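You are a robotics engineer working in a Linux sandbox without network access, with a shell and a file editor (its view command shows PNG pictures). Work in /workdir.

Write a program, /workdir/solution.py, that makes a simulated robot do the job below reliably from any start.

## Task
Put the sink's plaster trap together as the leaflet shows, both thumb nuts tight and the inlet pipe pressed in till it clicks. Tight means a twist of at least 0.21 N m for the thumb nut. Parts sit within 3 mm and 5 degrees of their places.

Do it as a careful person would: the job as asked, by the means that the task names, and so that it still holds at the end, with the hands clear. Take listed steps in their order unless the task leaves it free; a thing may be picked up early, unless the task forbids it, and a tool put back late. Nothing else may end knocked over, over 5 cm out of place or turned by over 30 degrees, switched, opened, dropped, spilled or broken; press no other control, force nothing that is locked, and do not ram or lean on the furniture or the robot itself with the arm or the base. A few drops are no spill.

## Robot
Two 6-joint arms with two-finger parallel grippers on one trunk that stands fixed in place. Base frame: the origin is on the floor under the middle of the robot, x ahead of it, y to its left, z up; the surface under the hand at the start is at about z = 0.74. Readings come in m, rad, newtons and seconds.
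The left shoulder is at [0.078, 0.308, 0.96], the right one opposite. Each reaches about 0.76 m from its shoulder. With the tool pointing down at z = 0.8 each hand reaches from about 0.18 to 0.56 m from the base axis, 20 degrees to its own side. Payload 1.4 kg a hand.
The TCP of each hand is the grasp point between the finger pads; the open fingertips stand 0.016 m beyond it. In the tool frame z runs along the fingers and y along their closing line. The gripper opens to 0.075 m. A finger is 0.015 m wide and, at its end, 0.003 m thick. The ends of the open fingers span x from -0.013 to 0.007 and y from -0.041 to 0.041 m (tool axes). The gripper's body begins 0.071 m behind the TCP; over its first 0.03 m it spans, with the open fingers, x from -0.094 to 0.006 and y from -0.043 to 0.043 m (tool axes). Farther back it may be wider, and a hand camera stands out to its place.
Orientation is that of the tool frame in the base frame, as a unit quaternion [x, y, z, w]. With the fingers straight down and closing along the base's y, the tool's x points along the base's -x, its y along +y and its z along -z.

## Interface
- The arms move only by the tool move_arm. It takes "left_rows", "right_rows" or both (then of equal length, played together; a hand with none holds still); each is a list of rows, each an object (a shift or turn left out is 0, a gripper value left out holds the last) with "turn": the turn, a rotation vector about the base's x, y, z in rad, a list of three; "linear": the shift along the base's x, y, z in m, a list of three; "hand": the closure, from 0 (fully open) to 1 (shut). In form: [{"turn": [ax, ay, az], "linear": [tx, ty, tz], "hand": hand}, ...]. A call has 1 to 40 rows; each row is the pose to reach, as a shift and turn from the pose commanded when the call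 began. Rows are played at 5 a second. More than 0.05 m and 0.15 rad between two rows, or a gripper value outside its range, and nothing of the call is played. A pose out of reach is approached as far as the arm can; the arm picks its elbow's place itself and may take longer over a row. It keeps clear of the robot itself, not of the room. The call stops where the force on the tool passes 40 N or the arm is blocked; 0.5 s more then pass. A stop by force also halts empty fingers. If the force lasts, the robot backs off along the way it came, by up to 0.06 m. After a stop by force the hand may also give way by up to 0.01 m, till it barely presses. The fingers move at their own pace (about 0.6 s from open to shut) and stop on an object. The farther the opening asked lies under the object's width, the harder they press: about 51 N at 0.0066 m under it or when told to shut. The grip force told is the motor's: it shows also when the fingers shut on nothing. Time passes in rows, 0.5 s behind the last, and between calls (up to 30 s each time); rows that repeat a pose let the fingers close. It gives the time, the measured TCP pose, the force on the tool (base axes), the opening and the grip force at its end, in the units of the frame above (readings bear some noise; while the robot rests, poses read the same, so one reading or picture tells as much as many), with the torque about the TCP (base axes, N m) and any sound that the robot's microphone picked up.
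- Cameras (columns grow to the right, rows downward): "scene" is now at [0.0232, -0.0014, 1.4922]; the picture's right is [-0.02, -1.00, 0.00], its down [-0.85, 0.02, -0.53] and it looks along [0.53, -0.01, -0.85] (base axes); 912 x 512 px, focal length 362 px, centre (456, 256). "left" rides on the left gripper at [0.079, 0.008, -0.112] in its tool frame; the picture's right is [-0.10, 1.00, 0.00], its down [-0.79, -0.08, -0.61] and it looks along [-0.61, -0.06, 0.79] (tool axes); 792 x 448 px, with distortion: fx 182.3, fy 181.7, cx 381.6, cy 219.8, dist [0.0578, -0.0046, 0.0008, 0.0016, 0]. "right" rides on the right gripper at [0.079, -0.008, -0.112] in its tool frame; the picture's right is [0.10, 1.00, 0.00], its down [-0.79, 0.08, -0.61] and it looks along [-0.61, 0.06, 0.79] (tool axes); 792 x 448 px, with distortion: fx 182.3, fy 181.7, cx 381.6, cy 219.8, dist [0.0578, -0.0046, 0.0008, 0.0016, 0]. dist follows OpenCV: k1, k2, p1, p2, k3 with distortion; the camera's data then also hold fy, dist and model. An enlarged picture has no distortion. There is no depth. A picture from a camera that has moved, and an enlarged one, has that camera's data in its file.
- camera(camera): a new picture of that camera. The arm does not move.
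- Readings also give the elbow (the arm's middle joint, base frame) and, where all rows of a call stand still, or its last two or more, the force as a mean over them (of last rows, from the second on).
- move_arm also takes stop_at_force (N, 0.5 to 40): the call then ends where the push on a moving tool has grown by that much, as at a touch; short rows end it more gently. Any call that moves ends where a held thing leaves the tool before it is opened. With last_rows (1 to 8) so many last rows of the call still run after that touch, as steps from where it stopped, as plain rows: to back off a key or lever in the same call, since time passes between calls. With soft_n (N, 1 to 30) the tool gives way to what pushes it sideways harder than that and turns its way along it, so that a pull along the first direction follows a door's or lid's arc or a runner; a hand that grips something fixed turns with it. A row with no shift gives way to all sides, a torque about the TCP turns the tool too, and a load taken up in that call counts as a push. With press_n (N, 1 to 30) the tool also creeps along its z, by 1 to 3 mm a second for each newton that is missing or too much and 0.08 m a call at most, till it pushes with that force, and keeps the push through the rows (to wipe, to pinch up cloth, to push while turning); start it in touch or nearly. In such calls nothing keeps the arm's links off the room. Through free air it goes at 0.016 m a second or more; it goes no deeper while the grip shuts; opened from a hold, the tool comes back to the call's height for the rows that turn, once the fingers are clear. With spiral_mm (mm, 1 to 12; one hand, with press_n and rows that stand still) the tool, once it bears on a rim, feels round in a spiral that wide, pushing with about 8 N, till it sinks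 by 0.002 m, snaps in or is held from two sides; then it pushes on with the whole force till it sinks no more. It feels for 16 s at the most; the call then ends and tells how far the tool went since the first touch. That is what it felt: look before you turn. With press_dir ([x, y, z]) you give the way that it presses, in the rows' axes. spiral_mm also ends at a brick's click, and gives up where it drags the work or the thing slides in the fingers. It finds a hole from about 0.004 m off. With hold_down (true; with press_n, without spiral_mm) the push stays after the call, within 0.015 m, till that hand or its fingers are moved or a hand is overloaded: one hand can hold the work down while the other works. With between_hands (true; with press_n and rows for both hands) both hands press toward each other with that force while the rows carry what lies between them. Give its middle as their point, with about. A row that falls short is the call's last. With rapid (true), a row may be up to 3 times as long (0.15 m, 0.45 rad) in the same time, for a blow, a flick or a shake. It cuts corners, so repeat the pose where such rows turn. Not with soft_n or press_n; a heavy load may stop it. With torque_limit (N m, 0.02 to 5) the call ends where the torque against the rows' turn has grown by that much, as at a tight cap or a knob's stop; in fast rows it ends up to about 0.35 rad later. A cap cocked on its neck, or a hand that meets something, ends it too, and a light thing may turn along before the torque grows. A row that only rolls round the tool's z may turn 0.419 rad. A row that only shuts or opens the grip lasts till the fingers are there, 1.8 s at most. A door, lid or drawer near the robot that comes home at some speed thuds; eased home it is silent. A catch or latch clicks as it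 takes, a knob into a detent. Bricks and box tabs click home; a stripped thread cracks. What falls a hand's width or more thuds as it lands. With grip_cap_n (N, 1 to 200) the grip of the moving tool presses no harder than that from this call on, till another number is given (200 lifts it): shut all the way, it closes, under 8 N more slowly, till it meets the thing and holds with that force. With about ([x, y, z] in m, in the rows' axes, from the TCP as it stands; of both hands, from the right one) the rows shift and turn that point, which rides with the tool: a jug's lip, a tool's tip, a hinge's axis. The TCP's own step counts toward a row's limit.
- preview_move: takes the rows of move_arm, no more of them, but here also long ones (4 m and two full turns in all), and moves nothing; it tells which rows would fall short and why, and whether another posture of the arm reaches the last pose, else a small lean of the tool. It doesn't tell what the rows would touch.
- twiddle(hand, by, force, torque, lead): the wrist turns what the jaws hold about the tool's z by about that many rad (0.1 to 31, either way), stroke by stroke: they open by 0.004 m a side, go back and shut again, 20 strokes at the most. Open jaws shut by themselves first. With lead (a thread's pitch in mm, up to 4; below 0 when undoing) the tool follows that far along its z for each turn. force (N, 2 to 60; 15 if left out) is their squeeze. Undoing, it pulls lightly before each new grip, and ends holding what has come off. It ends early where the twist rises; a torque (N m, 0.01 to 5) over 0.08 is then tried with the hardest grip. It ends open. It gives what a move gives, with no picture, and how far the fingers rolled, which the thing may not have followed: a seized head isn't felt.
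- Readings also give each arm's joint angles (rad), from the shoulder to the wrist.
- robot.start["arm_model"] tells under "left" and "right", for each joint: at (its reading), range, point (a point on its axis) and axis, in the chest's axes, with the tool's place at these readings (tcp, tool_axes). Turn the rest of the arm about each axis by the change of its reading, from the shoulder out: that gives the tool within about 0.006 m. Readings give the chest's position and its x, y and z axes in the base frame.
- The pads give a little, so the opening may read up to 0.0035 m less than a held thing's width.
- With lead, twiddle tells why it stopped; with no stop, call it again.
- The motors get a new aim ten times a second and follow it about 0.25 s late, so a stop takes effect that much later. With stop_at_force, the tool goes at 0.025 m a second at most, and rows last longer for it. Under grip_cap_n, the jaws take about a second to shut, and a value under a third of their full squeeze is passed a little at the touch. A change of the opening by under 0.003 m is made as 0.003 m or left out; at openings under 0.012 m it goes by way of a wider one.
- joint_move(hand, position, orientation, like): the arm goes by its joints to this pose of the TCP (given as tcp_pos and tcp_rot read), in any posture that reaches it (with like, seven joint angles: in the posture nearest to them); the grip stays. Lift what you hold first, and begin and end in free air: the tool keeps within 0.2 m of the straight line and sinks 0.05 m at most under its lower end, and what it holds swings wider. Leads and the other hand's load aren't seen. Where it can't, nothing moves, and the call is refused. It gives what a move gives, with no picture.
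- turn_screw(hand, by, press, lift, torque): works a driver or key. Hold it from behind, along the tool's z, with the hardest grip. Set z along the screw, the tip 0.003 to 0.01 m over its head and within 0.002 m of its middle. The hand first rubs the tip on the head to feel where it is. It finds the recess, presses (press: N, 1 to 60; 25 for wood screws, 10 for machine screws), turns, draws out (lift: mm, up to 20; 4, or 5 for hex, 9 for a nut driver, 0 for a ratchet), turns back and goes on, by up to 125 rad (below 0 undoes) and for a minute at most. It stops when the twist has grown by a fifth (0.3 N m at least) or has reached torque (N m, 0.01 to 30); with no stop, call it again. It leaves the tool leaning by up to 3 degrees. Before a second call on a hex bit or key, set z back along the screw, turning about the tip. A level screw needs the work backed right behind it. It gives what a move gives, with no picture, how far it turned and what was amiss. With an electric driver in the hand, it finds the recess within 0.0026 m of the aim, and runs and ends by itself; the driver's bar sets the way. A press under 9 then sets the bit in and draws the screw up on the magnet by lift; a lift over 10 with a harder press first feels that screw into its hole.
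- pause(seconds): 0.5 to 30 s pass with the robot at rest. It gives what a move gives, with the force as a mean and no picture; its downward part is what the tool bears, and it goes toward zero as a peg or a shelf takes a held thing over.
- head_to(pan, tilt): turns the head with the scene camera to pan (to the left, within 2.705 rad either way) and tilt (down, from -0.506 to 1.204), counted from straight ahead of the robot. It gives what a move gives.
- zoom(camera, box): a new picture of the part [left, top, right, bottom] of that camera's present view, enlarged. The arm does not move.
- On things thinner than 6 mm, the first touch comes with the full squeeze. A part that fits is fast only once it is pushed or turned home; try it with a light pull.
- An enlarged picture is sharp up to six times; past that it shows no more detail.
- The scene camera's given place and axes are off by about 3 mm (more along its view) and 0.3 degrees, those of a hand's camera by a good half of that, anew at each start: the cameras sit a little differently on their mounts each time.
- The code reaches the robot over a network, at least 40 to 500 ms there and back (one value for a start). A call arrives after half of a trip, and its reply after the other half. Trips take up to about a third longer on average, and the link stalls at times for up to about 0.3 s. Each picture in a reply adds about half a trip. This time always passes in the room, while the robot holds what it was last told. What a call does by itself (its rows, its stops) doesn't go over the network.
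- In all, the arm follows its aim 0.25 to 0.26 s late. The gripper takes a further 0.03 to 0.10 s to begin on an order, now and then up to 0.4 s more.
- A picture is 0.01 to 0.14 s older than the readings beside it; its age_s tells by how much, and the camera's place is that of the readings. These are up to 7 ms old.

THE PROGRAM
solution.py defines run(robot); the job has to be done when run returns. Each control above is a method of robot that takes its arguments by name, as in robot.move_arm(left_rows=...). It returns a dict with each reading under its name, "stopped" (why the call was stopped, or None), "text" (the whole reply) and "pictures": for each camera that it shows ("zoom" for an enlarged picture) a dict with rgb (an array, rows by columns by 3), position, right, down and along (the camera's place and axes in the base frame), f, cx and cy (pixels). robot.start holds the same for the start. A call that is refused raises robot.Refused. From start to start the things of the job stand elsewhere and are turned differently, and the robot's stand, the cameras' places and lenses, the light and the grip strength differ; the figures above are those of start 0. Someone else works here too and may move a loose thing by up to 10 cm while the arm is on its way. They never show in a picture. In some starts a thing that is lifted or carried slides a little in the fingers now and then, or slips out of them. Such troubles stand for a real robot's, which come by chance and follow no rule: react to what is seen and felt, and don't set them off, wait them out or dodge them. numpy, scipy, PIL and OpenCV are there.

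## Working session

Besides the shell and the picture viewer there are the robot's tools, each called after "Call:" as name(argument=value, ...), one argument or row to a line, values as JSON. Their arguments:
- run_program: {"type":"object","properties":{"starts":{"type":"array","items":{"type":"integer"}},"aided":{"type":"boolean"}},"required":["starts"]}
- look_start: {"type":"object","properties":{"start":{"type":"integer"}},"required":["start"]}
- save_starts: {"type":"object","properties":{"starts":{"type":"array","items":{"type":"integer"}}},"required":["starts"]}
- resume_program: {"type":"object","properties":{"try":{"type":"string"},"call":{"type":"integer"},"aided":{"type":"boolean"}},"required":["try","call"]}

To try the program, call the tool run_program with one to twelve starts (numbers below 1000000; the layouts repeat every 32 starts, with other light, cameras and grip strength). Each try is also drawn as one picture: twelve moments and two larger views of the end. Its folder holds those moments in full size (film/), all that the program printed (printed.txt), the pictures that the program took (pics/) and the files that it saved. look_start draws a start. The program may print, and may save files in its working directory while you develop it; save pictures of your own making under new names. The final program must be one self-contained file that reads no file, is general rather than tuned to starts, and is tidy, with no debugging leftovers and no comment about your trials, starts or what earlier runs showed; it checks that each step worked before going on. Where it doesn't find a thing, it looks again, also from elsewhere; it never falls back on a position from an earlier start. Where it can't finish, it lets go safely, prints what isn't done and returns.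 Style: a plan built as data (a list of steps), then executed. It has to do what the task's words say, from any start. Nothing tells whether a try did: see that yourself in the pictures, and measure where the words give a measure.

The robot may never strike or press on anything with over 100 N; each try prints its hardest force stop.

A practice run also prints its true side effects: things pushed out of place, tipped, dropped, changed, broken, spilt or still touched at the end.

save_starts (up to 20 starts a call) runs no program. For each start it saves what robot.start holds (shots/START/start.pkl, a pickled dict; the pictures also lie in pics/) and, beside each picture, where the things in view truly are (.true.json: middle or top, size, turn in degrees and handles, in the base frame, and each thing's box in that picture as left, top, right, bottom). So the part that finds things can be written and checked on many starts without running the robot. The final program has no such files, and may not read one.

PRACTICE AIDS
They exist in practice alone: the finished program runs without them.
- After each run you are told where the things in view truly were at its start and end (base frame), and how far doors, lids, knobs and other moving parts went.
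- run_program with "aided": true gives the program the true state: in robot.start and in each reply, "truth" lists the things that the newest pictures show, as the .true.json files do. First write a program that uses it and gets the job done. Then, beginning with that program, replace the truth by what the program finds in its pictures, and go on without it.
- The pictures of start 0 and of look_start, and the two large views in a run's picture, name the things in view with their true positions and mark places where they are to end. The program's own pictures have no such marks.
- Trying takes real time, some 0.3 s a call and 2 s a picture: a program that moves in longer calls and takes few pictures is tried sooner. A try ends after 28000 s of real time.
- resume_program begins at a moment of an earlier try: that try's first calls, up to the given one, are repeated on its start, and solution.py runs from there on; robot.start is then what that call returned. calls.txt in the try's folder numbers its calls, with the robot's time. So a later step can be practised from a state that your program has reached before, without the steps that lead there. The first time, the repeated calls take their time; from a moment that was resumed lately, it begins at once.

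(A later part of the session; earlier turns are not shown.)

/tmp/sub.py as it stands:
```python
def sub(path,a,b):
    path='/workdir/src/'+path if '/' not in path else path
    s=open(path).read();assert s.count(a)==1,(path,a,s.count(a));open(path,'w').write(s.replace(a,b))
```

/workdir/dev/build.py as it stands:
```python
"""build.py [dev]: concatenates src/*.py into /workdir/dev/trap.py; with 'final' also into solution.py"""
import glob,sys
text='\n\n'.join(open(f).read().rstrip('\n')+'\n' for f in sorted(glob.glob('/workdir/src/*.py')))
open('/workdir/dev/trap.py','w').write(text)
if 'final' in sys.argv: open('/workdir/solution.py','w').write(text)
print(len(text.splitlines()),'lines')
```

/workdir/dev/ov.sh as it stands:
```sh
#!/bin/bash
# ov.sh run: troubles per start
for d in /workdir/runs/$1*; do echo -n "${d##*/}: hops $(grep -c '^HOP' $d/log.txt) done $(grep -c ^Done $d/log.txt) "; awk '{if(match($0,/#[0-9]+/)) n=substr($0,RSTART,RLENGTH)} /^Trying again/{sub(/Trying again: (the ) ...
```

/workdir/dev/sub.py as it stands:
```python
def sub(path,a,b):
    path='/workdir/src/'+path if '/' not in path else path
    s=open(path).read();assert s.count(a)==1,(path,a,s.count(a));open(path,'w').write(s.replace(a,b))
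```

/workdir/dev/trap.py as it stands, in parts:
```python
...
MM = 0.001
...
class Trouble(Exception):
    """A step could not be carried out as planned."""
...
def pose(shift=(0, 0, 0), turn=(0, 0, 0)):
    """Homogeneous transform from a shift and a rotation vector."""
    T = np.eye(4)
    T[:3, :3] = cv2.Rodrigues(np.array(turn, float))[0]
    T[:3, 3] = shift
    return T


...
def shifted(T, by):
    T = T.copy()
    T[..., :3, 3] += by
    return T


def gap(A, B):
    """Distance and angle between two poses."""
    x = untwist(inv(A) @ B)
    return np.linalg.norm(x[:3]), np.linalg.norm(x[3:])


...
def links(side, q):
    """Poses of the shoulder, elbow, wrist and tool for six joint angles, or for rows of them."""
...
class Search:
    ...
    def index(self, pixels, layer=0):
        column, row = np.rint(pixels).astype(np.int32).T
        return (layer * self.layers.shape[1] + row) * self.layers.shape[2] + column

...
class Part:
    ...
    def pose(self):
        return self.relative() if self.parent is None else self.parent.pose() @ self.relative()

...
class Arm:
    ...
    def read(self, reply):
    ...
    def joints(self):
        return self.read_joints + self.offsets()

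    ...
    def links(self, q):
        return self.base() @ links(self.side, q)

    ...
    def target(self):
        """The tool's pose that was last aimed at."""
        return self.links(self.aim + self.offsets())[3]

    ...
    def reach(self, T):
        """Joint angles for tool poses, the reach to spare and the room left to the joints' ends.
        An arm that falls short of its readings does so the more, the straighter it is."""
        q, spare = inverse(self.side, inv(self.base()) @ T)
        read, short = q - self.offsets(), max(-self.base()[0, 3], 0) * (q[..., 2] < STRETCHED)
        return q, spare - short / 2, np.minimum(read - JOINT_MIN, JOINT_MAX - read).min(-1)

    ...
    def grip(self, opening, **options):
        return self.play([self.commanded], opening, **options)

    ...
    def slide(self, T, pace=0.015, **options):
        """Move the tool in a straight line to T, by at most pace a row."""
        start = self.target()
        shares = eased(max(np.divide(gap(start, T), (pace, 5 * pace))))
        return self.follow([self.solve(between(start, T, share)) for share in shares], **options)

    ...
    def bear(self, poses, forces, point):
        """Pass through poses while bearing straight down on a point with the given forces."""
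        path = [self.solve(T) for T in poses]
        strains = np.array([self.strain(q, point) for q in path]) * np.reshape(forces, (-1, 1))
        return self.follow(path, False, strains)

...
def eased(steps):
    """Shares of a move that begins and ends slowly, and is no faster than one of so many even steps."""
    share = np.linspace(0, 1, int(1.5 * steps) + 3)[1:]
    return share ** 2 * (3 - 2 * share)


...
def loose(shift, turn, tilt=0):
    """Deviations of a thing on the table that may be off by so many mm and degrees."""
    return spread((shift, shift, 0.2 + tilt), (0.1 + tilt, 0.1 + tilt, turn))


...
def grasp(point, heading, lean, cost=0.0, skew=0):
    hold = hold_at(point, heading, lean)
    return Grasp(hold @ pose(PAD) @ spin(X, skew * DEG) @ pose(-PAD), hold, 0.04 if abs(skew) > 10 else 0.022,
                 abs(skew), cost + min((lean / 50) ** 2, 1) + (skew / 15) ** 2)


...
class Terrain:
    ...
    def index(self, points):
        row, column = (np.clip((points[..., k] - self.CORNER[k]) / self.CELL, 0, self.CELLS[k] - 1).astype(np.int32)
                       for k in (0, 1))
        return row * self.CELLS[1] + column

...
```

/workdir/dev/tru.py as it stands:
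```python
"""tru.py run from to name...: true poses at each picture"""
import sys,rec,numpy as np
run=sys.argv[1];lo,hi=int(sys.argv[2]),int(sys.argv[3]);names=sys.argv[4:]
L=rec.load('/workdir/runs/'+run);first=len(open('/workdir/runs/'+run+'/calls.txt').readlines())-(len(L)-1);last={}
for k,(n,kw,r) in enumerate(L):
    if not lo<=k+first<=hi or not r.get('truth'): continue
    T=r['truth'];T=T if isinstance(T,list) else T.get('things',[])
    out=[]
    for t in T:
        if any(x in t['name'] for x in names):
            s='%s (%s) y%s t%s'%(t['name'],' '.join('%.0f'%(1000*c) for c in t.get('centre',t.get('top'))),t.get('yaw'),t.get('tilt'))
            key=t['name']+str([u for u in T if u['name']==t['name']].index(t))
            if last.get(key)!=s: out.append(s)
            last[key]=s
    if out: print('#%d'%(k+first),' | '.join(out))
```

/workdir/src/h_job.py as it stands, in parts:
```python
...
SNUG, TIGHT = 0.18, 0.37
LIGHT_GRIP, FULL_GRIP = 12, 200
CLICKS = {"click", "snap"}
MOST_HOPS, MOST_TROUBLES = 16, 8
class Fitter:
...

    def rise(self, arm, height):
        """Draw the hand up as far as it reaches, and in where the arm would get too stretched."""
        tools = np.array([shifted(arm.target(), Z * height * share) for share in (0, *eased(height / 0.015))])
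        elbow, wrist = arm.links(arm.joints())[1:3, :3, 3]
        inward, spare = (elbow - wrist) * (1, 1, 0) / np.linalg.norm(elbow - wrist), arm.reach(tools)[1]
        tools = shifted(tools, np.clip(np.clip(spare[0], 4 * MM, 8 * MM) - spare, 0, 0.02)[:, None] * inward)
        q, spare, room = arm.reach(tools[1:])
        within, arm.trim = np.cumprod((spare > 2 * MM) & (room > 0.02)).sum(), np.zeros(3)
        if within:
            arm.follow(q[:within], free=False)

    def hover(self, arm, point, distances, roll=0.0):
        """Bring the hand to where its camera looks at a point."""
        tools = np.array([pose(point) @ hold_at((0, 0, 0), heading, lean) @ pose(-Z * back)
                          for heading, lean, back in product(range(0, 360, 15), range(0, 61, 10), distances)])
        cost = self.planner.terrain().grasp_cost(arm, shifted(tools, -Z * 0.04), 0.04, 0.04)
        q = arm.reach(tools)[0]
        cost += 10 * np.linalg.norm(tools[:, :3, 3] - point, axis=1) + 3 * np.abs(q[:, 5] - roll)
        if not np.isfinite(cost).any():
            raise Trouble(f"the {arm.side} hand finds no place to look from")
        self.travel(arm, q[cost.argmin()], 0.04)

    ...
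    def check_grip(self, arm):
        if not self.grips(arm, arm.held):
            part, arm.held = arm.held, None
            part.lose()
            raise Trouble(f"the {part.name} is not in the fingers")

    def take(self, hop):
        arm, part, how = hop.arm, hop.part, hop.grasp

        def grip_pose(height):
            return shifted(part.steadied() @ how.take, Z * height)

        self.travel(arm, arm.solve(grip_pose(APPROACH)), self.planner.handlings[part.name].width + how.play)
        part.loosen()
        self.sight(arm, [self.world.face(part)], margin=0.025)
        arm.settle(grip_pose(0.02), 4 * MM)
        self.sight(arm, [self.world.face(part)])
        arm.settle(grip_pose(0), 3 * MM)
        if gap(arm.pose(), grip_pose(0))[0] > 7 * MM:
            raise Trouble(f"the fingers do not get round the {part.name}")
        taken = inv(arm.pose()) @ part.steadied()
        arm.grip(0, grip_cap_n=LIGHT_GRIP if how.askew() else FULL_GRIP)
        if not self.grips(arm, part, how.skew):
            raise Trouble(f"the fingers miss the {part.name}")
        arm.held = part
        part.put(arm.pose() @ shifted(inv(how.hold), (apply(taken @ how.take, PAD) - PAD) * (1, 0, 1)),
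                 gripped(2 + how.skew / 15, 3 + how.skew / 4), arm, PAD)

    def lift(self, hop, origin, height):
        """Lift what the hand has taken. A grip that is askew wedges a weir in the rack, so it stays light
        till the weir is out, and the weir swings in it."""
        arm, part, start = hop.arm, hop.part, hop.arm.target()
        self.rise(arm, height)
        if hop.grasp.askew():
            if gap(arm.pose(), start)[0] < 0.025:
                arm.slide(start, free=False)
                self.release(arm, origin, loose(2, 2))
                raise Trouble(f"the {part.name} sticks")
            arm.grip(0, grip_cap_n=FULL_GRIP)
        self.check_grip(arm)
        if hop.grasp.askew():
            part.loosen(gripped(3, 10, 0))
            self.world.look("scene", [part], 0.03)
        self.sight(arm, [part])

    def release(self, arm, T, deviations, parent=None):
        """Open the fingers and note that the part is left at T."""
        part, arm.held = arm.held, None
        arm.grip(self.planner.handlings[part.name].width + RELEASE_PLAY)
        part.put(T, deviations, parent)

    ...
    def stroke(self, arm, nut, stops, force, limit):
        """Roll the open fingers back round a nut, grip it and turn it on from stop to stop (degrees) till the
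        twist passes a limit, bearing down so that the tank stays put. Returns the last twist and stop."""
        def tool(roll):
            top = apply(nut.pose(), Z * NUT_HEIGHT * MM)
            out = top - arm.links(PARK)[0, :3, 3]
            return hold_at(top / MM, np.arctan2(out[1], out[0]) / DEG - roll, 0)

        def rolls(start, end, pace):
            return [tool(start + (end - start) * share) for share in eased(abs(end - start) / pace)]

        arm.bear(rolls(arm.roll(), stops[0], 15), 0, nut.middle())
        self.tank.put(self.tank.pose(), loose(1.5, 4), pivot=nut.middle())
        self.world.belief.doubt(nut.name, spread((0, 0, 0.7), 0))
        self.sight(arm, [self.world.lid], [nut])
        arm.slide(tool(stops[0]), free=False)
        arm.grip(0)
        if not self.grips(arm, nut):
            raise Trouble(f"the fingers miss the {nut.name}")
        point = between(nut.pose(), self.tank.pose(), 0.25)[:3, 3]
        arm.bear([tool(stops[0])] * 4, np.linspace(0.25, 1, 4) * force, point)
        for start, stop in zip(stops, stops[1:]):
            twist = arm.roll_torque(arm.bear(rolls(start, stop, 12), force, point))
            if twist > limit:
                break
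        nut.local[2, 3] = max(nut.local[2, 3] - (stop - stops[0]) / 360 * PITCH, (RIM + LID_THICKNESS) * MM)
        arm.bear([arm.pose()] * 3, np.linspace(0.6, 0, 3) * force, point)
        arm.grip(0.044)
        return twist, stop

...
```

```bash
cd /workdir/dev; for s in 43 75 107 139 98 130 102 134; do echo "== $s"; grep -h "^HOP.*weir\|^Trying\|^Done" ../runs/037_start$s/log.txt | sed 's/ q\[[^]]*\]//g; s/ -> .*//' | head -6 | cut -c1-110; done; python3 lg.py 037_start98 60 100 -v | cut -c1-150 | grep -v "known\|CHECK\|STOCK\|scene [^y]\|WITHDRAW" | head -50;  python3 tru.py 037_start98 44 100 weir | cut -c1-120 | head -20
```

```text
== 43
HOP left yellow weir skew 27 take(654.6 49.9 805.0 y-90.0 t62.7) spare 36
Trying again: the yellow weir is not in the fingers.
Trying again: there is no way to bring the yellow weir to its place.
Trying again: there is no way to bring the yellow weir to its place.
Trying again: there is no way to bring the yellow weir to its place.
HOP right yellow weir skew 18 take(633.5 -71.4 807.5 y89.7 t43.0) spare 33
== 75
HOP right yellow weir skew 24 take(650.4 -45.0 807.2 y91.3 t46.6) spare 36
Done: slide the yellow weir into its slots.
HOP right blue weir skew 30 take(689.4 -45.4 816.1 y90.6 t55.0) spare 18
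Trying again: the blue weir is not in the fingers.
HOP right blue weir skew 12 take(621.6 -100.4 817.8 y73.1 t41.5) spare 45
Trying again: the blue weir is not where it was.
== 107
HOP left yellow weir skew 30 take(649.0 45.9 805.4 y-92.0 t60.3) spare 42
Trying again: the yellow weir is not in the fingers.
HOP left yellow weir skew 30 take(649.3 50.8 804.8 y-92.4 t64.3) spare 44
Trying again: the yellow weir is not in the fingers.
Trying again: there is no way to bring the yellow weir to its place.
Trying again: there is no way to bring the yellow weir to its place.
== 139
HOP right yellow weir skew 24 take(653.0 -42.0 807.2 y91.4 t46.6) spare 36
Done: slide the yellow weir into its slots.
HOP right blue weir skew 30 take(692.0 -42.3 816.0 y91.9 t55.6) spare 24
Trying again: the blue weir is not where it was.
Trying again: the right arm finds no free way.
Trying again: the right arm finds no free way.
== 98
HOP left yellow weir skew 18 take(657.6 44.4 805.2 y-90.3 t60.7) spare 27
Trying again: the yellow weir is not in the fingers.
HOP left yellow weir skew 12 take(583.3 36.9 807.7 y-85.1 t39.9) spare 23
Trying again: the yellow weir is not where it was.
HOP right yellow weir skew 12 take(582.8 -56.1 807.7 y84.4 t39.8) spare 25
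Trying again: the yellow weir is not where it was.
== 130
HOP left yellow weir skew 18 take(659.8 42.9 805.1 y-93.1 t61.4) spare 30
Done: slide the yellow weir into its slots.
HOP left blue weir skew 27 take(698.2 42.6 814.5 y-90.8 t66.4) spare 19
Trying again: the blue weir is not in the fingers.
HOP left blue weir skew 27 take(704.2 42.7 814.7 y-82.2 t64.2) spare 2
Trying again: the blue weir is not in the fingers.
== 102
HOP left yellow weir skew 15 take(653.1 48.1 805.3 y-90.0 t60.2) spare 25
Done: slide the yellow weir into its slots.
HOP left blue weir skew 24 take(691.9 47.9 814.5 y-92.0 t66.0) spare 21
Trying again: the blue weir is not in the fingers.
HOP left blue weir skew 15 take(674.2 56.5 814.7 y-76.1 t65.2) spare 6
Trying again: the blue weir is not where it was.
== 134
HOP left yellow weir skew 24 take(656.1 51.5 807.2 y-91.3 t46.6) spare 34
Done: slide the yellow weir into its slots.
HOP right blue weir skew 30 take(695.3 -41.5 815.4 y90.6 t59.6) spare 21
Trying again: the blue weir is not in the fingers.
Trying again: there is no way to bring the blue weir to its place.
Trying again: there is no way to bring the blue weir to its place.
== 037_start98
 grip #60 r at [436.4 59.5 826. ] err [2.3 -1.8 2. ] F [1.5 -0.4 1.7] w 37.6
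go #62 r at [188.9 -465.2 1039.1] err [-0.7 1.5 0.4] F [-0.6 2.4 -1.1] w 37.6
 . #63 scene yellow weir: sup 0.60 shown 0.83 d [0.4 0. -0. ] r 0.3
AT #64 01:31:50 cpu 28
HOP left yellow weir skew 18 take(657.6 44.4 805.2 y-90.3 t60.7) q[15. 69. 51. 12. 44. -45.] spare 27 -> seat (377.4 37.4 789.0 y-59.6 t0.1) q[64. 37.
 TAKE
 go #65 l at [655.9 43.3 851. ] err [-1.7 -1.1 0.8] F [0.9 1. 0.4] w 44.8
 . #66 left yellow weir: sup 0.60 shown 0.88 d [2.3 3.2 5. ] r 0.3
 slide #67 l at [658.4 43.3 830.7] err [0.4 -1.4 4.8] F [0.4 -0.7 1.2] w 44.8
 shake #68 l at [657.3 43.7 823.5] err [-0.6 -0.8 -2.1] F [4.7 -1. -0.2] w 44.8
 . #69 left yellow weir: sup 0.68 shown 0.83 d [1.3 0.2 0.3] r 0.2
 slide #70 l at [655.9 44.1 805. ] err [-2.2 -0.6 -0.7] F [-3.1 1.4 1.5] w 44.8
 grip #71 l at [656.8 44. 805.4] err [-1.5 -0.8 -0.5] F [-4.7 1.4 1.4] w 8.0
 LIFT
 grip #73 l at [657.1 45. 863.2] err [0.2 0.1 -0.7] F [0.1 0.2 -0.6] w 0.0
 TROUBLE lift the yellow weir is not in the fingers
Trying again: the yellow weir is not in the fingers.
 grip #74 l at [657.2 45.2 863.2] err [0.3 0.3 -0.7] F [-0.5 -0.3 0.9] w 12.2
 go #76 l at [195.7 470.4 1041.9] err [0.4 0.4 1.2] F [1.3 0. -0.4] w 12.2
 . #78 scene yellow weir: sup 0.41 shown 1.00 d [-2.1 -0.7 -0.5] r 6.4
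 . #78 scene yellow weir: sup 0.39 shown 1.00 d [0.1 -2.4 -0.6] r 10.8
AT #78 01:32:56 cpu 34
HOP left yellow weir skew 12 take(583.3 36.9 807.7 y-85.1 t39.9) q[21. 65. 48. 42. 57. -55.] spare 23 -> seat (377.4 37.3 789.0 y-59.6 t0.0) q[57. 31.
 TAKE
 go #79 l at [575.3 38.8 852.7] err [-1.2 1.9 -0.2] F [1.8 -0.2 1.1] w 44.8
 . #80 left yellow weir: sup 0.19 shown 1.00 d [0.9 0.6 1.1] r 2.1
 . #80 left yellow weir: sup 0.19 shown 1.00 d [0. -1.3 -0.8] r 4.0
 . #80 left yellow weir: sup 0.15 shown 1.00 d [-0.2 -29.4 -3.9] r 4.7
 . #80 left yellow weir: sup 0.33 shown 1.00 d [-4.9 -1. -6.3] r 14.2
 TROUBLE take the yellow weir is not where it was
Trying again: the yellow weir is not where it was.
 grip #81 l at [575.2 38. 851.6] err [-1.4 1.1 -1.3] F [-3.8 1.2 0. ] w 57.0
 go #83 l at [195.9 470.8 1040.4] err [0.5 1. 0.1] F [1.7 0.9 1.7] w 57.0
 . #84 scene yellow weir: sup 0.40 shown 1.00 d [2.7 -0.8 -1.2] r 5.5
 . #85 scene yellow weir: sup 0.40 shown 1.00 d [0.2 0.1 -0.3] r 0.1
 . #85 scene yellow weir: sup 0.41 shown 1.00 d [0.3 0.1 -0.4] r 0.1
AT #85 01:33:32 cpu 38
HOP right yellow weir skew 12 take(582.8 -56.1 807.7 y84.4 t39.8) q[19. 64. 49. 43. 56. -57.] spare 25 -> seat (377.4 37.3 789.0 y-59.6 t0.0) q[52. 17
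 TAKE
 go #86 r at [572.7 -52.4 853.7] err [-3.3 3.8 0.8] F [-9.7 -2.9 -0.4] w 44.8
 . #87 right yellow weir: sup 0.22 shown 1.00 d [2.2 4. 3.2] r 0.4
 . #87 right yellow weir: sup 0.22 shown 1.00 d [2.4 9.6 2.8] r 0.6
 . #87 right yellow weir: sup 0.22 shown 1.00 d [2.5 9.9 2.6] r 0.7
 . #87 right yellow weir: sup 0.23 shown 1.00 d [-12. -12.1 3.2] r 19.4
 TROUBLE take the yellow weir is not where it was
Trying again: the yellow weir is not where it was.
 grip #88 r at [572.9 -51.8 854.3] err [-3.1 4.4 1.4] F [0.4 0.3 0. ] w 56.6
 go #90 r at [186.5 -467.5 1040.5] err [-2.9 -0.6 1.9] F [1.2 0.4 0.5] w 56.6
 . #91 scene yellow weir: sup 0.40 shown 1.00 d [2.6 -0.8 -1.4] r 5.6
#44 tall blue weir (700 0 784) y180.0 t0 | middle yellow weir (660 0 779) y180.0 t0 | low green weir (740 0 774) y180.0 
#71 middle yellow weir (660 0 779) y-179.0 t1
#72 tall blue weir (700 0 784) y-180.0 t0 | middle yellow weir (637 0 762) y0.0 t109
#73 middle yellow weir (609 -7 742) y0.0 t90
```

```bash
cd /workdir/dev
python3 - <<'EOF'
from sub import sub
sub('h_job.py','''LIGHT_GRIP, FULL_GRIP = 12, 200
''','''PULL = 5
''')
sub('h_job.py','arm.grip(0, grip_cap_n=LIGHT_GRIP if how.askew() else FULL_GRIP)','arm.grip(0)')
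sub('h_job.py','''        """Lift what the hand has taken. A grip that is askew wedges a weir in the rack, so it stays light
        till the weir is out, and the weir swings in it."""
        arm, part, start = hop.arm, hop.part, hop.arm.target()
        self.rise(arm, height)
        if hop.grasp.askew():
            if gap(arm.pose(), start)[0] < 0.025:
                arm.slide(start, free=False)
                self.release(arm, origin, loose(2, 2))
                raise Trouble(f"the {part.name} sticks")
            arm.grip(0, grip_cap_n=FULL_GRIP)
        self.check_grip(arm)
        if hop.grasp.askew():
''','''        """Lift what the hand has taken. A grip that is askew wedges a weir in the rack, so it takes a pull,
        and the weir swings as it comes out."""
        arm, part, start, askew = hop.arm, hop.part, hop.arm.target(), hop.grasp.askew()
        self.rise(arm, height, PULL * askew)
        if askew and gap(arm.pose(), start)[0] < 0.025:
            arm.slide(start, free=False)
            self.release(arm, origin, loose(2, 2))
            raise Trouble(f"the {part.name} sticks")
        self.check_grip(arm)
        if askew:
''')
s=open('../src/h_job.py').read()
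a=s.index('    def rise(self');b=s.index('    def hover(self')
s=s[:a]+'''    def rise(self, arm, height, pull=0):
        """Draw the hand up as far as it reaches, and in where the arm would get too stretched.
        It may begin with a straight pull of some newtons."""
        shares = np.r_[np.zeros(pull), eased(height / 0.015)]
        tools = np.array([shifted(arm.target(), Z * height * share) for share in shares])
        elbow, wrist = arm.links(arm.joints())[1:3, :3, 3]
        inward, spare = (elbow - wrist) * (1, 1, 0) / np.linalg.norm(elbow - wrist), arm.reach(tools)[1]
        tools = shifted(tools, np.clip(np.clip(spare[0], 4 * MM, 8 * MM) - spare, 0, 0.02)[:, None] * inward)
        q, spare, room = arm.reach(tools)
        within, arm.trim = np.cumprod((spare > 2 * MM) & (room > 0.02)).sum(), np.zeros(3)
        if within > pull:
            forces = np.minimum(np.arange(within) + 1, pull * (1 - shares[:within] / shares[within - 1]))
            arm.bear(tools[:within], -forces, tools[0, :3, 3])

'''+s[b:]
open('../src/h_job.py','w').write(s)
EOF
python3 build.py; python3 - <<'EOF'
import re
s=open('/workdir/dev/hooks.py').read()
print([l for l in s.splitlines() if "'go','slide'" in l])
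EOF
```

```text
2130 lines
["    for name in('go','slide','shake','grip','bear'): wrap(Arm,name,after=lambda s,r,*a,name=name,**k:armstate(s,r,name))"]
```

Call:
run_program(
  starts=[43,75,107,98,130,102],
  aided=true,
)

```text
start 43: the program ran to its end; ended at 576 s after 235 calls; force stops 1, the hardest at 40 N; side effects: none; picture: runs/038_start43/film.png
truly, at the start (base frame, m): trap tank middle [0.463, -0.069, 0.792], turned -175.0 degrees; tall blue weir middle [0.7, 0.0, 0.784], turned 180.0 degrees; middle yellow weir middle [0.66, 0.0, 0.779], turned 180.0 degrees; low green weir middle [0.74, 0.0, 0.774], turned 180.0 degrees; strainer basket middle [0.343, 0.077, 0.778], turned 94.0 degrees; trap lid middle [0.727, 0.158, 0.753], turned -179.0 degrees; thumb nut middle [0.306, 0.166, 0.748], turned 8.0 degrees; thumb nut middle [0.307, -0.013, 0.748], turned -90.0 degrees; inlet pipe middle [0.444, 0.086, 0.759], turned -105.0 degrees; trap leaflet middle [0.521, -0.313, 0.873], turned -179.0 degrees
truly, at the end (base frame, m): trap tank middle [0.392, -0.069, 0.792], turned -162.0 degrees; tall blue weir middle [0.431, -0.056, 0.782], turned -162.0 degrees; middle yellow weir middle [0.615, -0.065, 0.742], turned 83.0 degrees; low green weir middle [0.738, 0.025, 0.774], turned -180.0 degrees; strainer basket middle [0.343, 0.077, 0.778], turned 94.0 degrees; trap lid middle [0.727, 0.158, 0.753], turned -179.0 degrees; thumb nut middle [0.306, 0.166, 0.748], turned 8.0 degrees; thumb nut middle [0.307, -0.013, 0.748], turned -90.0 degrees; inlet pipe middle [0.414, 0.091, 0.76], turned 176.0 degrees; yellow pot middle [0.902, 0.1, 0.754], turned -168.0 degrees; plaster tablet middle [0.898, 0.015, 0.75],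 turned -94.0 degrees; brown mailer right inner wall middle [0.984, 0.089, 0.741], turned to 0.0 degrees (shut 90.0, open 0.0); brown mailer right wall top middle [1.012, 0.089, 0.741], turned to 0.0 degrees (shut 90.0, open 0.0); brown mailer right outer wall middle [1.041, 0.089, 0.741], turned to -0.0 degrees (shut 90.0, open 0.0); brown mailer right front ear middle [1.049, 0.162, 0.741], turned to -0.0 degrees (shut 90.0, open 0.0); brown mailer right back ear middle [1.049, 0.016, 0.741], turned to 0.0 degrees (shut 90.0, open 0.0)
truly, parts that move: brown mailer right inner wall turns from 90 (shut) to 0 (open) degrees: 0 at the start, 0 to 0 on the way, 0 at the end; brown mailer right wall top turns from 90 (shut) to 0 (open) degrees: 0 at the start, 0 to 0 on the way, 0 at the end; brown mailer right outer wall turns from 90 (shut) to 0 (open) degrees: -0 at the start, -0 to -0 on the way, -0 at the end; brown mailer right back ear turns from 90 (shut) to 0 (open) degrees: 0 at the start, 0 to 0 on the way, 0 at the end; brown mailer right front ear turns from 90 (shut) to 0 (open) degrees: -0 at the start, -0 to -0 on the way, -0 at the end; brown mailer right lid wing turns from 90 (shut) to 0 (open) degrees: 0 at the start, 0 to 0 on the way, 0 at the end

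start 75: the program ran to its end; ended at 252 s after 112 calls; force stops 0; side effects: none; picture: runs/038_start75/film.png
truly, at the start (base frame, m): trap tank middle [0.463, -0.069, 0.792], turned -175.0 degrees; tall blue weir middle [0.7, 0.0, 0.784], turned 180.0 degrees; middle yellow weir middle [0.66, 0.0, 0.779], turned 180.0 degrees; low green weir middle [0.74, 0.0, 0.774], turned 180.0 degrees; strainer basket middle [0.343, 0.077, 0.778], turned 94.0 degrees; trap lid middle [0.727, 0.158, 0.753], turned -179.0 degrees; thumb nut middle [0.306, 0.166, 0.748], turned 8.0 degrees; thumb nut middle [0.307, -0.013, 0.748], turned -90.0 degrees; inlet pipe middle [0.444, 0.086, 0.759], turned -105.0 degrees; trap leaflet middle [0.521, -0.313, 0.873], turned -179.0 degrees
truly, at the end (base frame, m): trap tank middle [0.401, -0.067, 0.792], turned -162.0 degrees; tall blue weir middle [0.441, -0.054, 0.782], turned -162.0 degrees; middle yellow weir middle [0.402, -0.067, 0.777], turned -162.0 degrees; low green weir middle [0.363, -0.079, 0.772], turned -162.0 degrees; strainer basket middle [0.343, 0.077, 0.778], turned 94.0 degrees; trap lid middle [0.727, 0.158, 0.753], turned -179.0 degrees; thumb nut middle [0.306, 0.166, 0.748], turned 8.0 degrees; thumb nut middle [0.307, -0.013, 0.748], turned -90.0 degrees; inlet pipe middle [0.414, 0.091, 0.76], turned 176.0 degrees; trap leaflet middle [0.521, -0.313, 0.873], turned -179.0 degrees
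truly, parts that move: brown mailer right inner wall turns from 90 (shut) to 0 (open) degrees: 0 at the start, 0 to 0 on the way, 0 at the end; brown mailer right wall top turns from 90 (shut) to 0 (open) degrees: 0 at the start, 0 to 0 on the way, 0 at the end; brown mailer right back ear turns from 90 (shut) to 0 (open) degrees: 0 at the start, 0 to 0 on the way, 0 at the end; brown mailer right lid wing turns from 90 (shut) to 0 (open) degrees: 0 at the start, 0 to 0 on the way, 0 at the end

start 107: the program ran to its end; ended at 562 s after 213 calls; force stops 0; side effects: none; picture: runs/038_start107/film.png
truly, at the start (base frame, m): trap tank middle [0.463, -0.069, 0.792], turned -175.0 degrees; tall blue weir middle [0.7, 0.0, 0.784], turned 180.0 degrees; middle yellow weir middle [0.66, 0.0, 0.779], turned 180.0 degrees; low green weir middle [0.74, 0.0, 0.774], turned 180.0 degrees; strainer basket middle [0.343, 0.077, 0.778], turned 94.0 degrees; trap lid middle [0.727, 0.158, 0.753], turned -179.0 degrees; thumb nut middle [0.306, 0.166, 0.748], turned 8.0 degrees; thumb nut middle [0.307, -0.013, 0.748], turned -90.0 degrees; inlet pipe middle [0.444, 0.086, 0.759], turned -105.0 degrees; trap leaflet middle [0.521, -0.313, 0.873], turned -179.0 degrees
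truly, at the end (base frame, m): trap tank middle [0.352, -0.113, 0.792], turned 168.0 degrees; tall blue weir middle [0.392, -0.121, 0.782], turned -12.0 degrees; middle yellow weir middle [0.352, -0.113, 0.777], turned 168.0 degrees; low green weir middle [0.312, -0.105, 0.772], turned 168.0 degrees; strainer basket middle [0.343, 0.077, 0.778], turned 94.0 degrees; trap lid middle [0.727, 0.158, 0.753], turned -179.0 degrees; thumb nut middle [0.306, 0.166, 0.748], turned 8.0 degrees; thumb nut middle [0.307, -0.013, 0.748], turned -90.0 degrees; inlet pipe middle [0.414, 0.091, 0.76], turned 176.0 degrees; trap leaflet middle [0.521, -0.313, 0.873], turned -179.0 degrees
truly, parts that move: brown mailer right inner wall turns from 90 (shut) to 0 (open) degrees: 0 at the start, 0 to 0 on the way, 0 at the end; brown mailer right wall top turns from 90 (shut) to 0 (open) degrees: 0 at the start, 0 to 0 on the way, 0 at the end; brown mailer right outer wall turns from 90 (shut) to 0 (open) degrees: -0 at the start, -0 to -0 on the way, -0 at the end; brown mailer right back ear turns from 90 (shut) to 0 (open) degrees: 0 at the start, 0 to 0 on the way, 0 at the end; brown mailer right lid wing turns from 90 (shut) to 0 (open) degrees: 0 at the start, 0 to 0 on the way, 0 at the end

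start 98: the program ran to its end; ended at 468 s after 194 calls; force stops 0; side effects: none; picture: runs/038_start98/film.png
truly, at the start (base frame, m): trap tank middle [0.481, -0.065, 0.792], turned -180.0 degrees; tall blue weir middle [0.7, 0.0, 0.784], turned 180.0 degrees; middle yellow weir middle [0.66, 0.0, 0.779], turned 180.0 degrees; low green weir middle [0.74, 0.0, 0.774], turned 180.0 degrees; strainer basket middle [0.275, -0.226, 0.778], turned -51.0 degrees; trap lid middle [0.521, 0.138, 0.753], turned 179.0 degrees; thumb nut middle [0.362, 0.168, 0.748], turned -124.0 degrees; thumb nut middle [0.279, 0.062, 0.748], turned 142.0 degrees; inlet pipe middle [0.281, -0.025, 0.759], turned 40.0 degrees; trap leaflet middle [0.549, -0.281, 0.873], turned 176.0 degrees
truly, at the end (base frame, m): trap tank middle [0.34, 0.064, 0.792], turned 162.0 degrees; tall blue weir middle [0.38, 0.052, 0.782], turned 162.0 degrees; middle yellow weir middle [0.341, 0.065, 0.777], turned -18.0 degrees; low green weir middle [0.301, 0.077, 0.772], turned 162.0 degrees; strainer basket middle [0.275, -0.226, 0.778], turned -51.0 degrees; trap lid middle [0.558, 0.14, 0.753], turned 150.0 degrees; thumb nut middle [0.362, 0.168, 0.748], turned -124.0 degrees; thumb nut middle [0.283, 0.175, 0.748], turned 142.0 degrees; inlet pipe middle [0.265, -0.001, 0.76], turned 119.0 degrees
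truly, parts that move: brown mailer right inner wall turns from 90 (shut) to 0 (open) degrees: 0 at the start, 0 to 0 on the way, 0 at the end; brown mailer right outer wall turns from 90 (shut) to 0 (open) degrees: -0 at the start, -0 to -0 on the way, -0 at the end; brown mailer right back ear turns from 90 (shut) to 0 (open) degrees: 0 at the start, 0 to 0 on the way, 0 at the end; brown mailer right front ear turns from 90 (shut) to 0 (open) degrees: -0 at the start, -0 to -0 on the way, -0 at the end; brown mailer right lid wing turns from 90 (shut) to 0 (open) degrees: 0 at the start, 0 to 0 on the way, 0 at the end; brown mailer right wall top turns from 90 (shut) to 0 (open) degrees: 0 at the start, 0 to 0 on the way, 0 at the end

start 130: the program ran to its end; ended at 531 s after 227 calls; force stops 0; side effects: none; picture: runs/038_start130/film.png
truly, at the start (base frame, m): trap tank middle [0.481, -0.065, 0.792], turned -180.0 degrees; tall blue weir middle [0.7, 0.0, 0.784], turned 180.0 degrees; middle yellow weir middle [0.66, 0.0, 0.779], turned 180.0 degrees; low green weir middle [0.74, 0.0, 0.774], turned 180.0 degrees; strainer basket middle [0.275, -0.226, 0.778], turned -51.0 degrees; trap lid middle [0.521, 0.138, 0.753], turned 179.0 degrees; thumb nut middle [0.362, 0.168, 0.748], turned -124.0 degrees; thumb nut middle [0.279, 0.062, 0.748], turned 142.0 degrees; inlet pipe middle [0.281, -0.025, 0.759], turned 40.0 degrees; trap leaflet middle [0.549, -0.281, 0.873], turned 176.0 degrees
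truly, at the end (base frame, m): trap tank middle [0.316, -0.082, 0.792], turned -178.0 degrees; tall blue weir middle [0.335, -0.081, 0.781], turned -178.0 degrees; middle yellow weir middle [0.631, 0.084, 0.746], turned 179.0 degrees; low green weir middle [0.74, 0.0, 0.774], turned 180.0 degrees; strainer basket middle [0.275, -0.226, 0.778], turned -51.0 degrees; trap lid middle [0.521, 0.138, 0.753], turned 179.0 degrees; thumb nut middle [0.362, 0.168, 0.748], turned -124.0 degrees; thumb nut middle [0.279, 0.062, 0.748], turned 142.0 degrees; inlet pipe middle [0.282, 0.146, 0.759], turned 24.0 degrees; trap leaflet middle [0.549, -0.281, 0.873], turned 176.0 degrees; plaster tablet middle [0.898, 0.015, 0.75], turned -94.0 degrees; yellow pot middle [0.902, 0.1, 0.754], turned -168.0 degrees; brown mailer right inner wall middle [0.984, 0.089, 0.741], turned to 0.0 degrees (shut 90.0, open 0.0); brown mailer right wall top middle [1.012, 0.089, 0.741], turned to 0.0 degrees (shut 90.0, open 0.0)
truly, parts that move: brown mailer right inner wall turns from 90 (shut) to 0 (open) degrees: 0 at the start, 0 to 0 on the way, 0 at the end; brown mailer right outer wall turns from 90 (shut) to 0 (open) degrees: -0 at the start, -0 to -0 on the way, -0 at the end; brown mailer right back ear turns from 90 (shut) to 0 (open) degrees: 0 at the start, 0 to 0 on the way, 0 at the end; brown mailer right front ear turns from 90 (shut) to 0 (open) degrees: -0 at the start, -0 to -0 on the way, -0 at the end; brown mailer right wall top turns from 90 (shut) to 0 (open) degrees: 0 at the start, 0 to 0 on the way, 0 at the end

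start 102: the program ran to its end; ended at 393 s after 161 calls; force stops 0; side effects: none; picture: runs/038_start102/film.png
truly, at the start (base frame, m): trap tank middle [0.494, -0.082, 0.792], turned 180.0 degrees; tall blue weir middle [0.7, 0.0, 0.784], turned 180.0 degrees; middle yellow weir middle [0.66, 0.0, 0.779], turned 180.0 degrees; low green weir middle [0.74, 0.0, 0.774], turned 180.0 degrees; strainer basket middle [0.315, -0.09, 0.778], turned 122.0 degrees; trap lid middle [0.517, 0.121, 0.753], turned 173.0 degrees; thumb nut middle [0.371, 0.137, 0.748], turned 17.0 degrees; thumb nut middle [0.239, 0.135, 0.748], turned -99.0 degrees; inlet pipe middle [0.293, 0.078, 0.759], turned 94.0 degrees; trap leaflet middle [0.579, -0.307, 0.873], turned 179.0 degrees
truly, at the end (base frame, m): trap tank middle [0.35, -0.069, 0.792], turned -152.0 degrees; tall blue weir middle [0.386, -0.049, 0.782], turned -152.0 degrees; middle yellow weir middle [0.35, -0.068, 0.777], turned -152.0 degrees; low green weir middle [0.314, -0.087, 0.772], turned -152.0 degrees; strainer basket middle [0.261, -0.211, 0.778], turned 106.0 degrees; trap lid middle [0.517, 0.121, 0.753], turned 173.0 degrees; thumb nut middle [0.371, 0.137, 0.748], turned 17.0 degrees; thumb nut middle [0.239, 0.135, 0.748], turned -99.0 degrees; inlet pipe middle [0.293, 0.078, 0.759], turned 94.0 degrees
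truly, parts that move: brown mailer right inner wall turns from 90 (shut) to 0 (open) degrees: 0 at the start, 0 to 0 on the way, 0 at the end; brown mailer right outer wall turns from 90 (shut) to 0 (open) degrees: -0 at the start, -0 to -0 on the way, -0 at the end; brown mailer right back ear turns from 90 (shut) to 0 (open) degrees: 0 at the start, 0 to 0 on the way, 0 at the end; brown mailer right front ear turns from 90 (shut) to 0 (open) degrees: -0 at the start, -0 to -0 on the way, -0 at the end; brown mailer right wall top turns from 90 (shut) to 0 (open) degrees: 0 at the start, 0 to 0 on the way, 0 at the end; brown mailer right lid wing turns from 90 (shut) to 0 (open) degrees: 0 at the start, 0 to 0 on the way, 0 at the end
```

```bash
cd /workdir/dev; ./ov.sh 038; for d in ../runs/038*; do echo "== $d"; grep -h -A3 "^HOP.*weir\|^ *LIFT" $d/log.txt | grep "HOP\|bear\|scene" | sed 's/ q\[[^]]*\]//g; s/ -> .*//; s/  */ /g' | cut -c1-110; done
```

```text
038_start102: hops 7 done 3 | #116 green weir sticks. | #132 fingers miss the green weir. 
038_start107: hops 10 done 3 | #52 yellow weir sticks. | #134 fingers miss the green weir. | #141 right arm does not reach the place. 
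038_start130: hops 12 done 0 | #73 yellow weir is not in the fingers. | #137 fingers miss the blue weir. | #149 fingers miss the blue weir. | #163 fingers miss the blue weir. | #177 fingers miss the blue weir. | #192 fingers miss the blue weir. | #202 blue weir is not where it was. | #227 yellow weir is not where it was. 
038_start43: hops 15 done 1 | #54 yellow weir sticks. | #71 blue weir sticks. | #101 blue weir is not in the fingers. | #139 right arm does not reach the place. | #161 right arm does not reach the place. | #177 fingers miss the green weir. | #187 right arm does not reach the place. | #201 left arm does not reach the place. | #208 left arm does not reach the place. | #220 green weir is not where it was. | #235 fingers miss the green weir. 
038_start75: hops 4 done 3 
038_start98: hops 9 done 3 | #136 green weir is not in the fingers. 
== ../runs/038_start102
 bear #37 r at [309.7 -89.8 881.4] err [-1.1 1. -4.6] F [ 0.5 -0.7 -2.1] w 45.7
HOP left yellow weir skew 24 take(652.3 46.8 807.3 y-89.9 t45.6) spare 30
 bear #67 l at [651. 47.1 906.1] err [-1.6 -0.7 0. ] F [-8.7 3. -1.3] w 4.0
 . #68 scene yellow weir: sup 0.84 shown 0.82 d [ -5. -10.5 11.5] r 9.3
HOP left blue weir skew 24 take(692.0 48.0 814.5 y-91.5 t65.9) spare 21
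 bear #88 l at [685.1 43.7 907. ] err [-4.6 -4.1 -6.7] F [ 3.1 -0.5 -2. ] w 4.0
 . #89 scene blue weir: sup 0.77 shown 0.85 d [-1.4 -4.5 -0.4] r 1.4
HOP left green weir skew 39 take(729.7 46.8 795.0 y-90.2 t62.9) spare 10
 bear #114 l at [717. 44.3 815.3] err [ -8.3 -4.7 -80.1] F [ 5.6 -4. -14.3] w 9.5
HOP left green weir skew 39 take(729.9 41.3 794.9 y-92.9 t64.3) spare 13
HOP left green weir skew 36 take(726.1 47.0 793.9 y-102.3 t70.4) spare 27
 bear #147 l at [725.5 50.1 878.8] err [ -2.1 0.5 -15.8] F [ 3.3 -0.7 -1.8] w 3.7
 . #148 scene green weir: sup 0.76 shown 0.81 d [ 4.1 -5.9 -5.2] r 2.9
== ../runs/038_start107
HOP left yellow weir skew 30 take(648.9 45.9 808.4 y-92.0 t60.3) spare 42
 bear #50 l at [641. 40.3 824. ] err [ -7.8 -6.7 -84.6] F [ 19.6 -8.4 -16.9] w 8.9
HOP left yellow weir skew 24 take(649.2 40.7 804.6 y-88.5 t65.2) spare 10
 bear #65 l at [641.8 44.4 897.2] err [-0.2 -0.2 -6.8] F [-7.1 1. -2. ] w 4.0
 . #66 scene yellow weir: sup 0.84 shown 0.85 d [-2.3 -5.9 -2.6] r 1.8
HOP right blue weir skew 30 take(688.6 -47.7 815.5 y90.4 t59.6) spare 29
 bear #101 r at [690.2 -48. 908.5] err [-0.7 0.4 -6.7] F [-9.2 -2.8 -2.5] w 3.9
 . #102 scene blue weir: sup 0.72 shown 0.80 d [ 0.6 3.5 -1.8] r 1.4
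HOP right green weir skew 39 take(726.9 -47.0 795.7 y89.8 t58.5) spare 5
HOP right green weir skew 39 take(722.8 -47.0 795.4 y92.0 t60.0) spare 13
HOP right green weir skew 36 take(724.6 -47.6 793.3 y101.3 t70.0) spare 24
 bear #192 r at [734.2 -56. 886.5] err [ 9.3 -5.7 -6.8] F [ 7.5 1.1 -1.6] w 3.7
 . #193 scene green weir: sup 0.70 shown 0.84 d [-0. 5.7 -5.2] r 1.9
== ../runs/038_start130
 bear #39 l at [268.8 -38.1 820.2] err [-3.1 0.8 -5.8] F [ 0.6 0.5 -2.4] w 39.8
HOP left yellow weir skew 18 take(659.4 42.8 805.1 y-93.1 t61.3) spare 30
 bear #73 l at [661.5 39. 904.4] err [0. 0. 0.] F [ 9.4 -1.6 0.9] w 0.0 STOP stopped in row 15 (left hand): th
HOP left blue weir skew 27 take(697.9 42.5 814.4 y-92.8 t66.9) spare 23
 bear #99 l at [690.4 35.1 903.1] err [ -8. -8.1 -12. ] F [-2.4 -0.1 -1.4] w 4.0
 . #100 scene blue weir: sup 0.82 shown 0.82 d [ 0.4 -4.9 -0.3] r 4.1
HOP left blue weir take(386.1 -15.8 866.1 y-59.3 t19.9) spare 94
HOP right blue weir take(391.0 -23.8 868.5 y120.5 t20.2) spare 81
HOP right blue weir take(387.8 -18.1 869.5 y-59.1 t0.2) spare 82
HOP left blue weir take(387.1 -17.0 868.2 y-59.4 t9.8) spare 50
HOP left blue weir take(385.9 -14.9 867.1 y-58.7 t29.8) spare 134
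HOP right blue weir take(391.7 -24.8 867.5 y119.2 t30.2) spare 88
HOP left yellow weir take(600.5 40.3 807.8 y2.6 t40.0) spare 34
== ../runs/038_start43
HOP left yellow weir skew 30 take(654.3 49.4 808.4 y-92.3 t60.4) spare 43
 bear #52 l at [647.5 44.4 822.7] err [ -9.1 -5. -86.1] F [ 22.3 -11. -17.5] w 8.3
HOP left blue weir skew 39 take(693.9 49.0 814.0 y-96.5 t69.2) spare 33
 bear #69 l at [684.8 43.5 825.2] err [0. 0. 0.] F [ 2.4 -0.2 -0.3] w 10.0 STOP stopped in row 17 (left hand):
HOP right blue weir skew 36 take(693.5 -48.3 819.8 y91.5 t52.8) spare 34
 bear #101 r at [679.8 -38. 839.6] err [-15.4 9.7 -79.8] F [ 6.1 3.7 -13.4] w 7.6
HOP right blue weir skew 36 take(692.6 -42.1 819.6 y91.3 t52.8) spare 31
 bear #116 r at [690.1 -44.1 921.4] err [-2.5 -1.4 2. ] F [2.2 0.8 0.4] w 3.9
 . #117 scene blue weir: sup 0.79 shown 0.77 d [-4. 12.2 3. ] r 7.0
HOP right yellow weir skew 39 take(721.6 -43.8 806.7 y89.1 t52.7) spare 4
HOP right yellow weir skew 39 take(723.0 -43.5 807.1 y96.0 t62.8) spare 28
HOP right green weir skew 42 take(731.8 -42.9 799.8 y86.2 t51.7) spare -9
HOP right yellow weir skew 39 take(719.9 -31.3 806.3 y92.3 t60.3) spare 18
HOP left green weir skew 39 take(696.9 95.5 794.2 y-103.7 t67.6) spare 36
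HOP left green weir skew 33 take(713.9 99.2 810.0 y-95.4 t64.8) spare 11
HOP left green weir skew 39 take(714.4 98.2 814.4 y-89.8 t64.3) spare 12
HOP left green weir skew 42 take(716.7 97.4 815.6 y-85.3 t59.8) spare 2
== ../runs/038_start75
HOP right yellow weir skew 24 take(650.4 -45.0 807.2 y91.3 t46.6) spare 36
 bear #56 r at [652.7 -42.8 905.5] err [-0.4 1.4 -0.9] F [-5. -2.2 -1.6] w 4.0
 . #57 scene yellow weir: sup 0.68 shown 0.82 d [-6.9 10.1 9.3] r 9.1
HOP right blue weir skew 30 take(689.4 -45.4 816.1 y90.4 t54.9) spare 19
 bear #77 r at [685.4 -50.8 912. ] err [ 1. 0. -3.9] F [7.5 1.6 0.4] w 3.9
 . #78 scene blue weir: sup 0.77 shown 0.85 d [ 0.9 10.6 -1.6] r 3.0
HOP right green weir skew 45 take(727.5 -44.3 799.0 y90.0 t57.3) spare 10
 bear #98 r at [721.2 -49.9 892.3] err [ 0.6 -0.2 -6.9] F [ 6.3 2.5 -1. ] w 3.7
 . #99 scene green weir: none
== ../runs/038_start98
 bear #39 l at [279.2 61.4 800.7] err [-1.1 -0.9 -3.7] F [ 0.8 0.7 -1.9] w 25.1
HOP left yellow weir skew 18 take(657.7 44.5 805.1 y-93.2 t61.3) spare 32
 bear #70 l at [656. 38.9 904.3] err [-4. -5.2 -1.6] F [ 2.6 -1. -1.1] w 4.2
 . #71 scene yellow weir: sup 0.70 shown 0.85 d [-3. -0.4 -2. ] r 2.2
HOP right blue weir skew 33 take(695.1 -49.9 815.3 y90.8 t60.9) spare 29
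 bear #112 r at [694.9 -48.2 903.7] err [ -1.8 1.3 -11.8] F [-3.1 -1. -0.6] w 3.8
 . #113 scene blue weir: sup 0.75 shown 0.84 d [ 3.1 10.8 -2.2] r 1.9
HOP right green weir skew 45 take(733.2 -49.1 795.3 y89.8 t61.8) spare 6
 bear #136 r at [733.2 -49.5 904.2] err [0. 0. 0.] F [-0.9 -0.5 0.9] w 0.0 STOP stopped in row 16 (right hand)
 bear #148 l at [494.8 139.7 803.8] err [ -6.7 3.6 -11.1] F [ 0.1 0.5 -3.9] w 13.7
HOP left green weir skew 30 take(725.7 89.5 794.1 y-96.1 t67.9) spare 30
 bear #180 l at [726.6 90.4 898.4] err [-0.2 -4.3 4. ] F [ 4.4 -1.3 -0.2] w 3.8
 . #181 scene green weir: sup 0.76 shown 0.86 d [ 3.2 -9.7 -2.6] r 7.7
```

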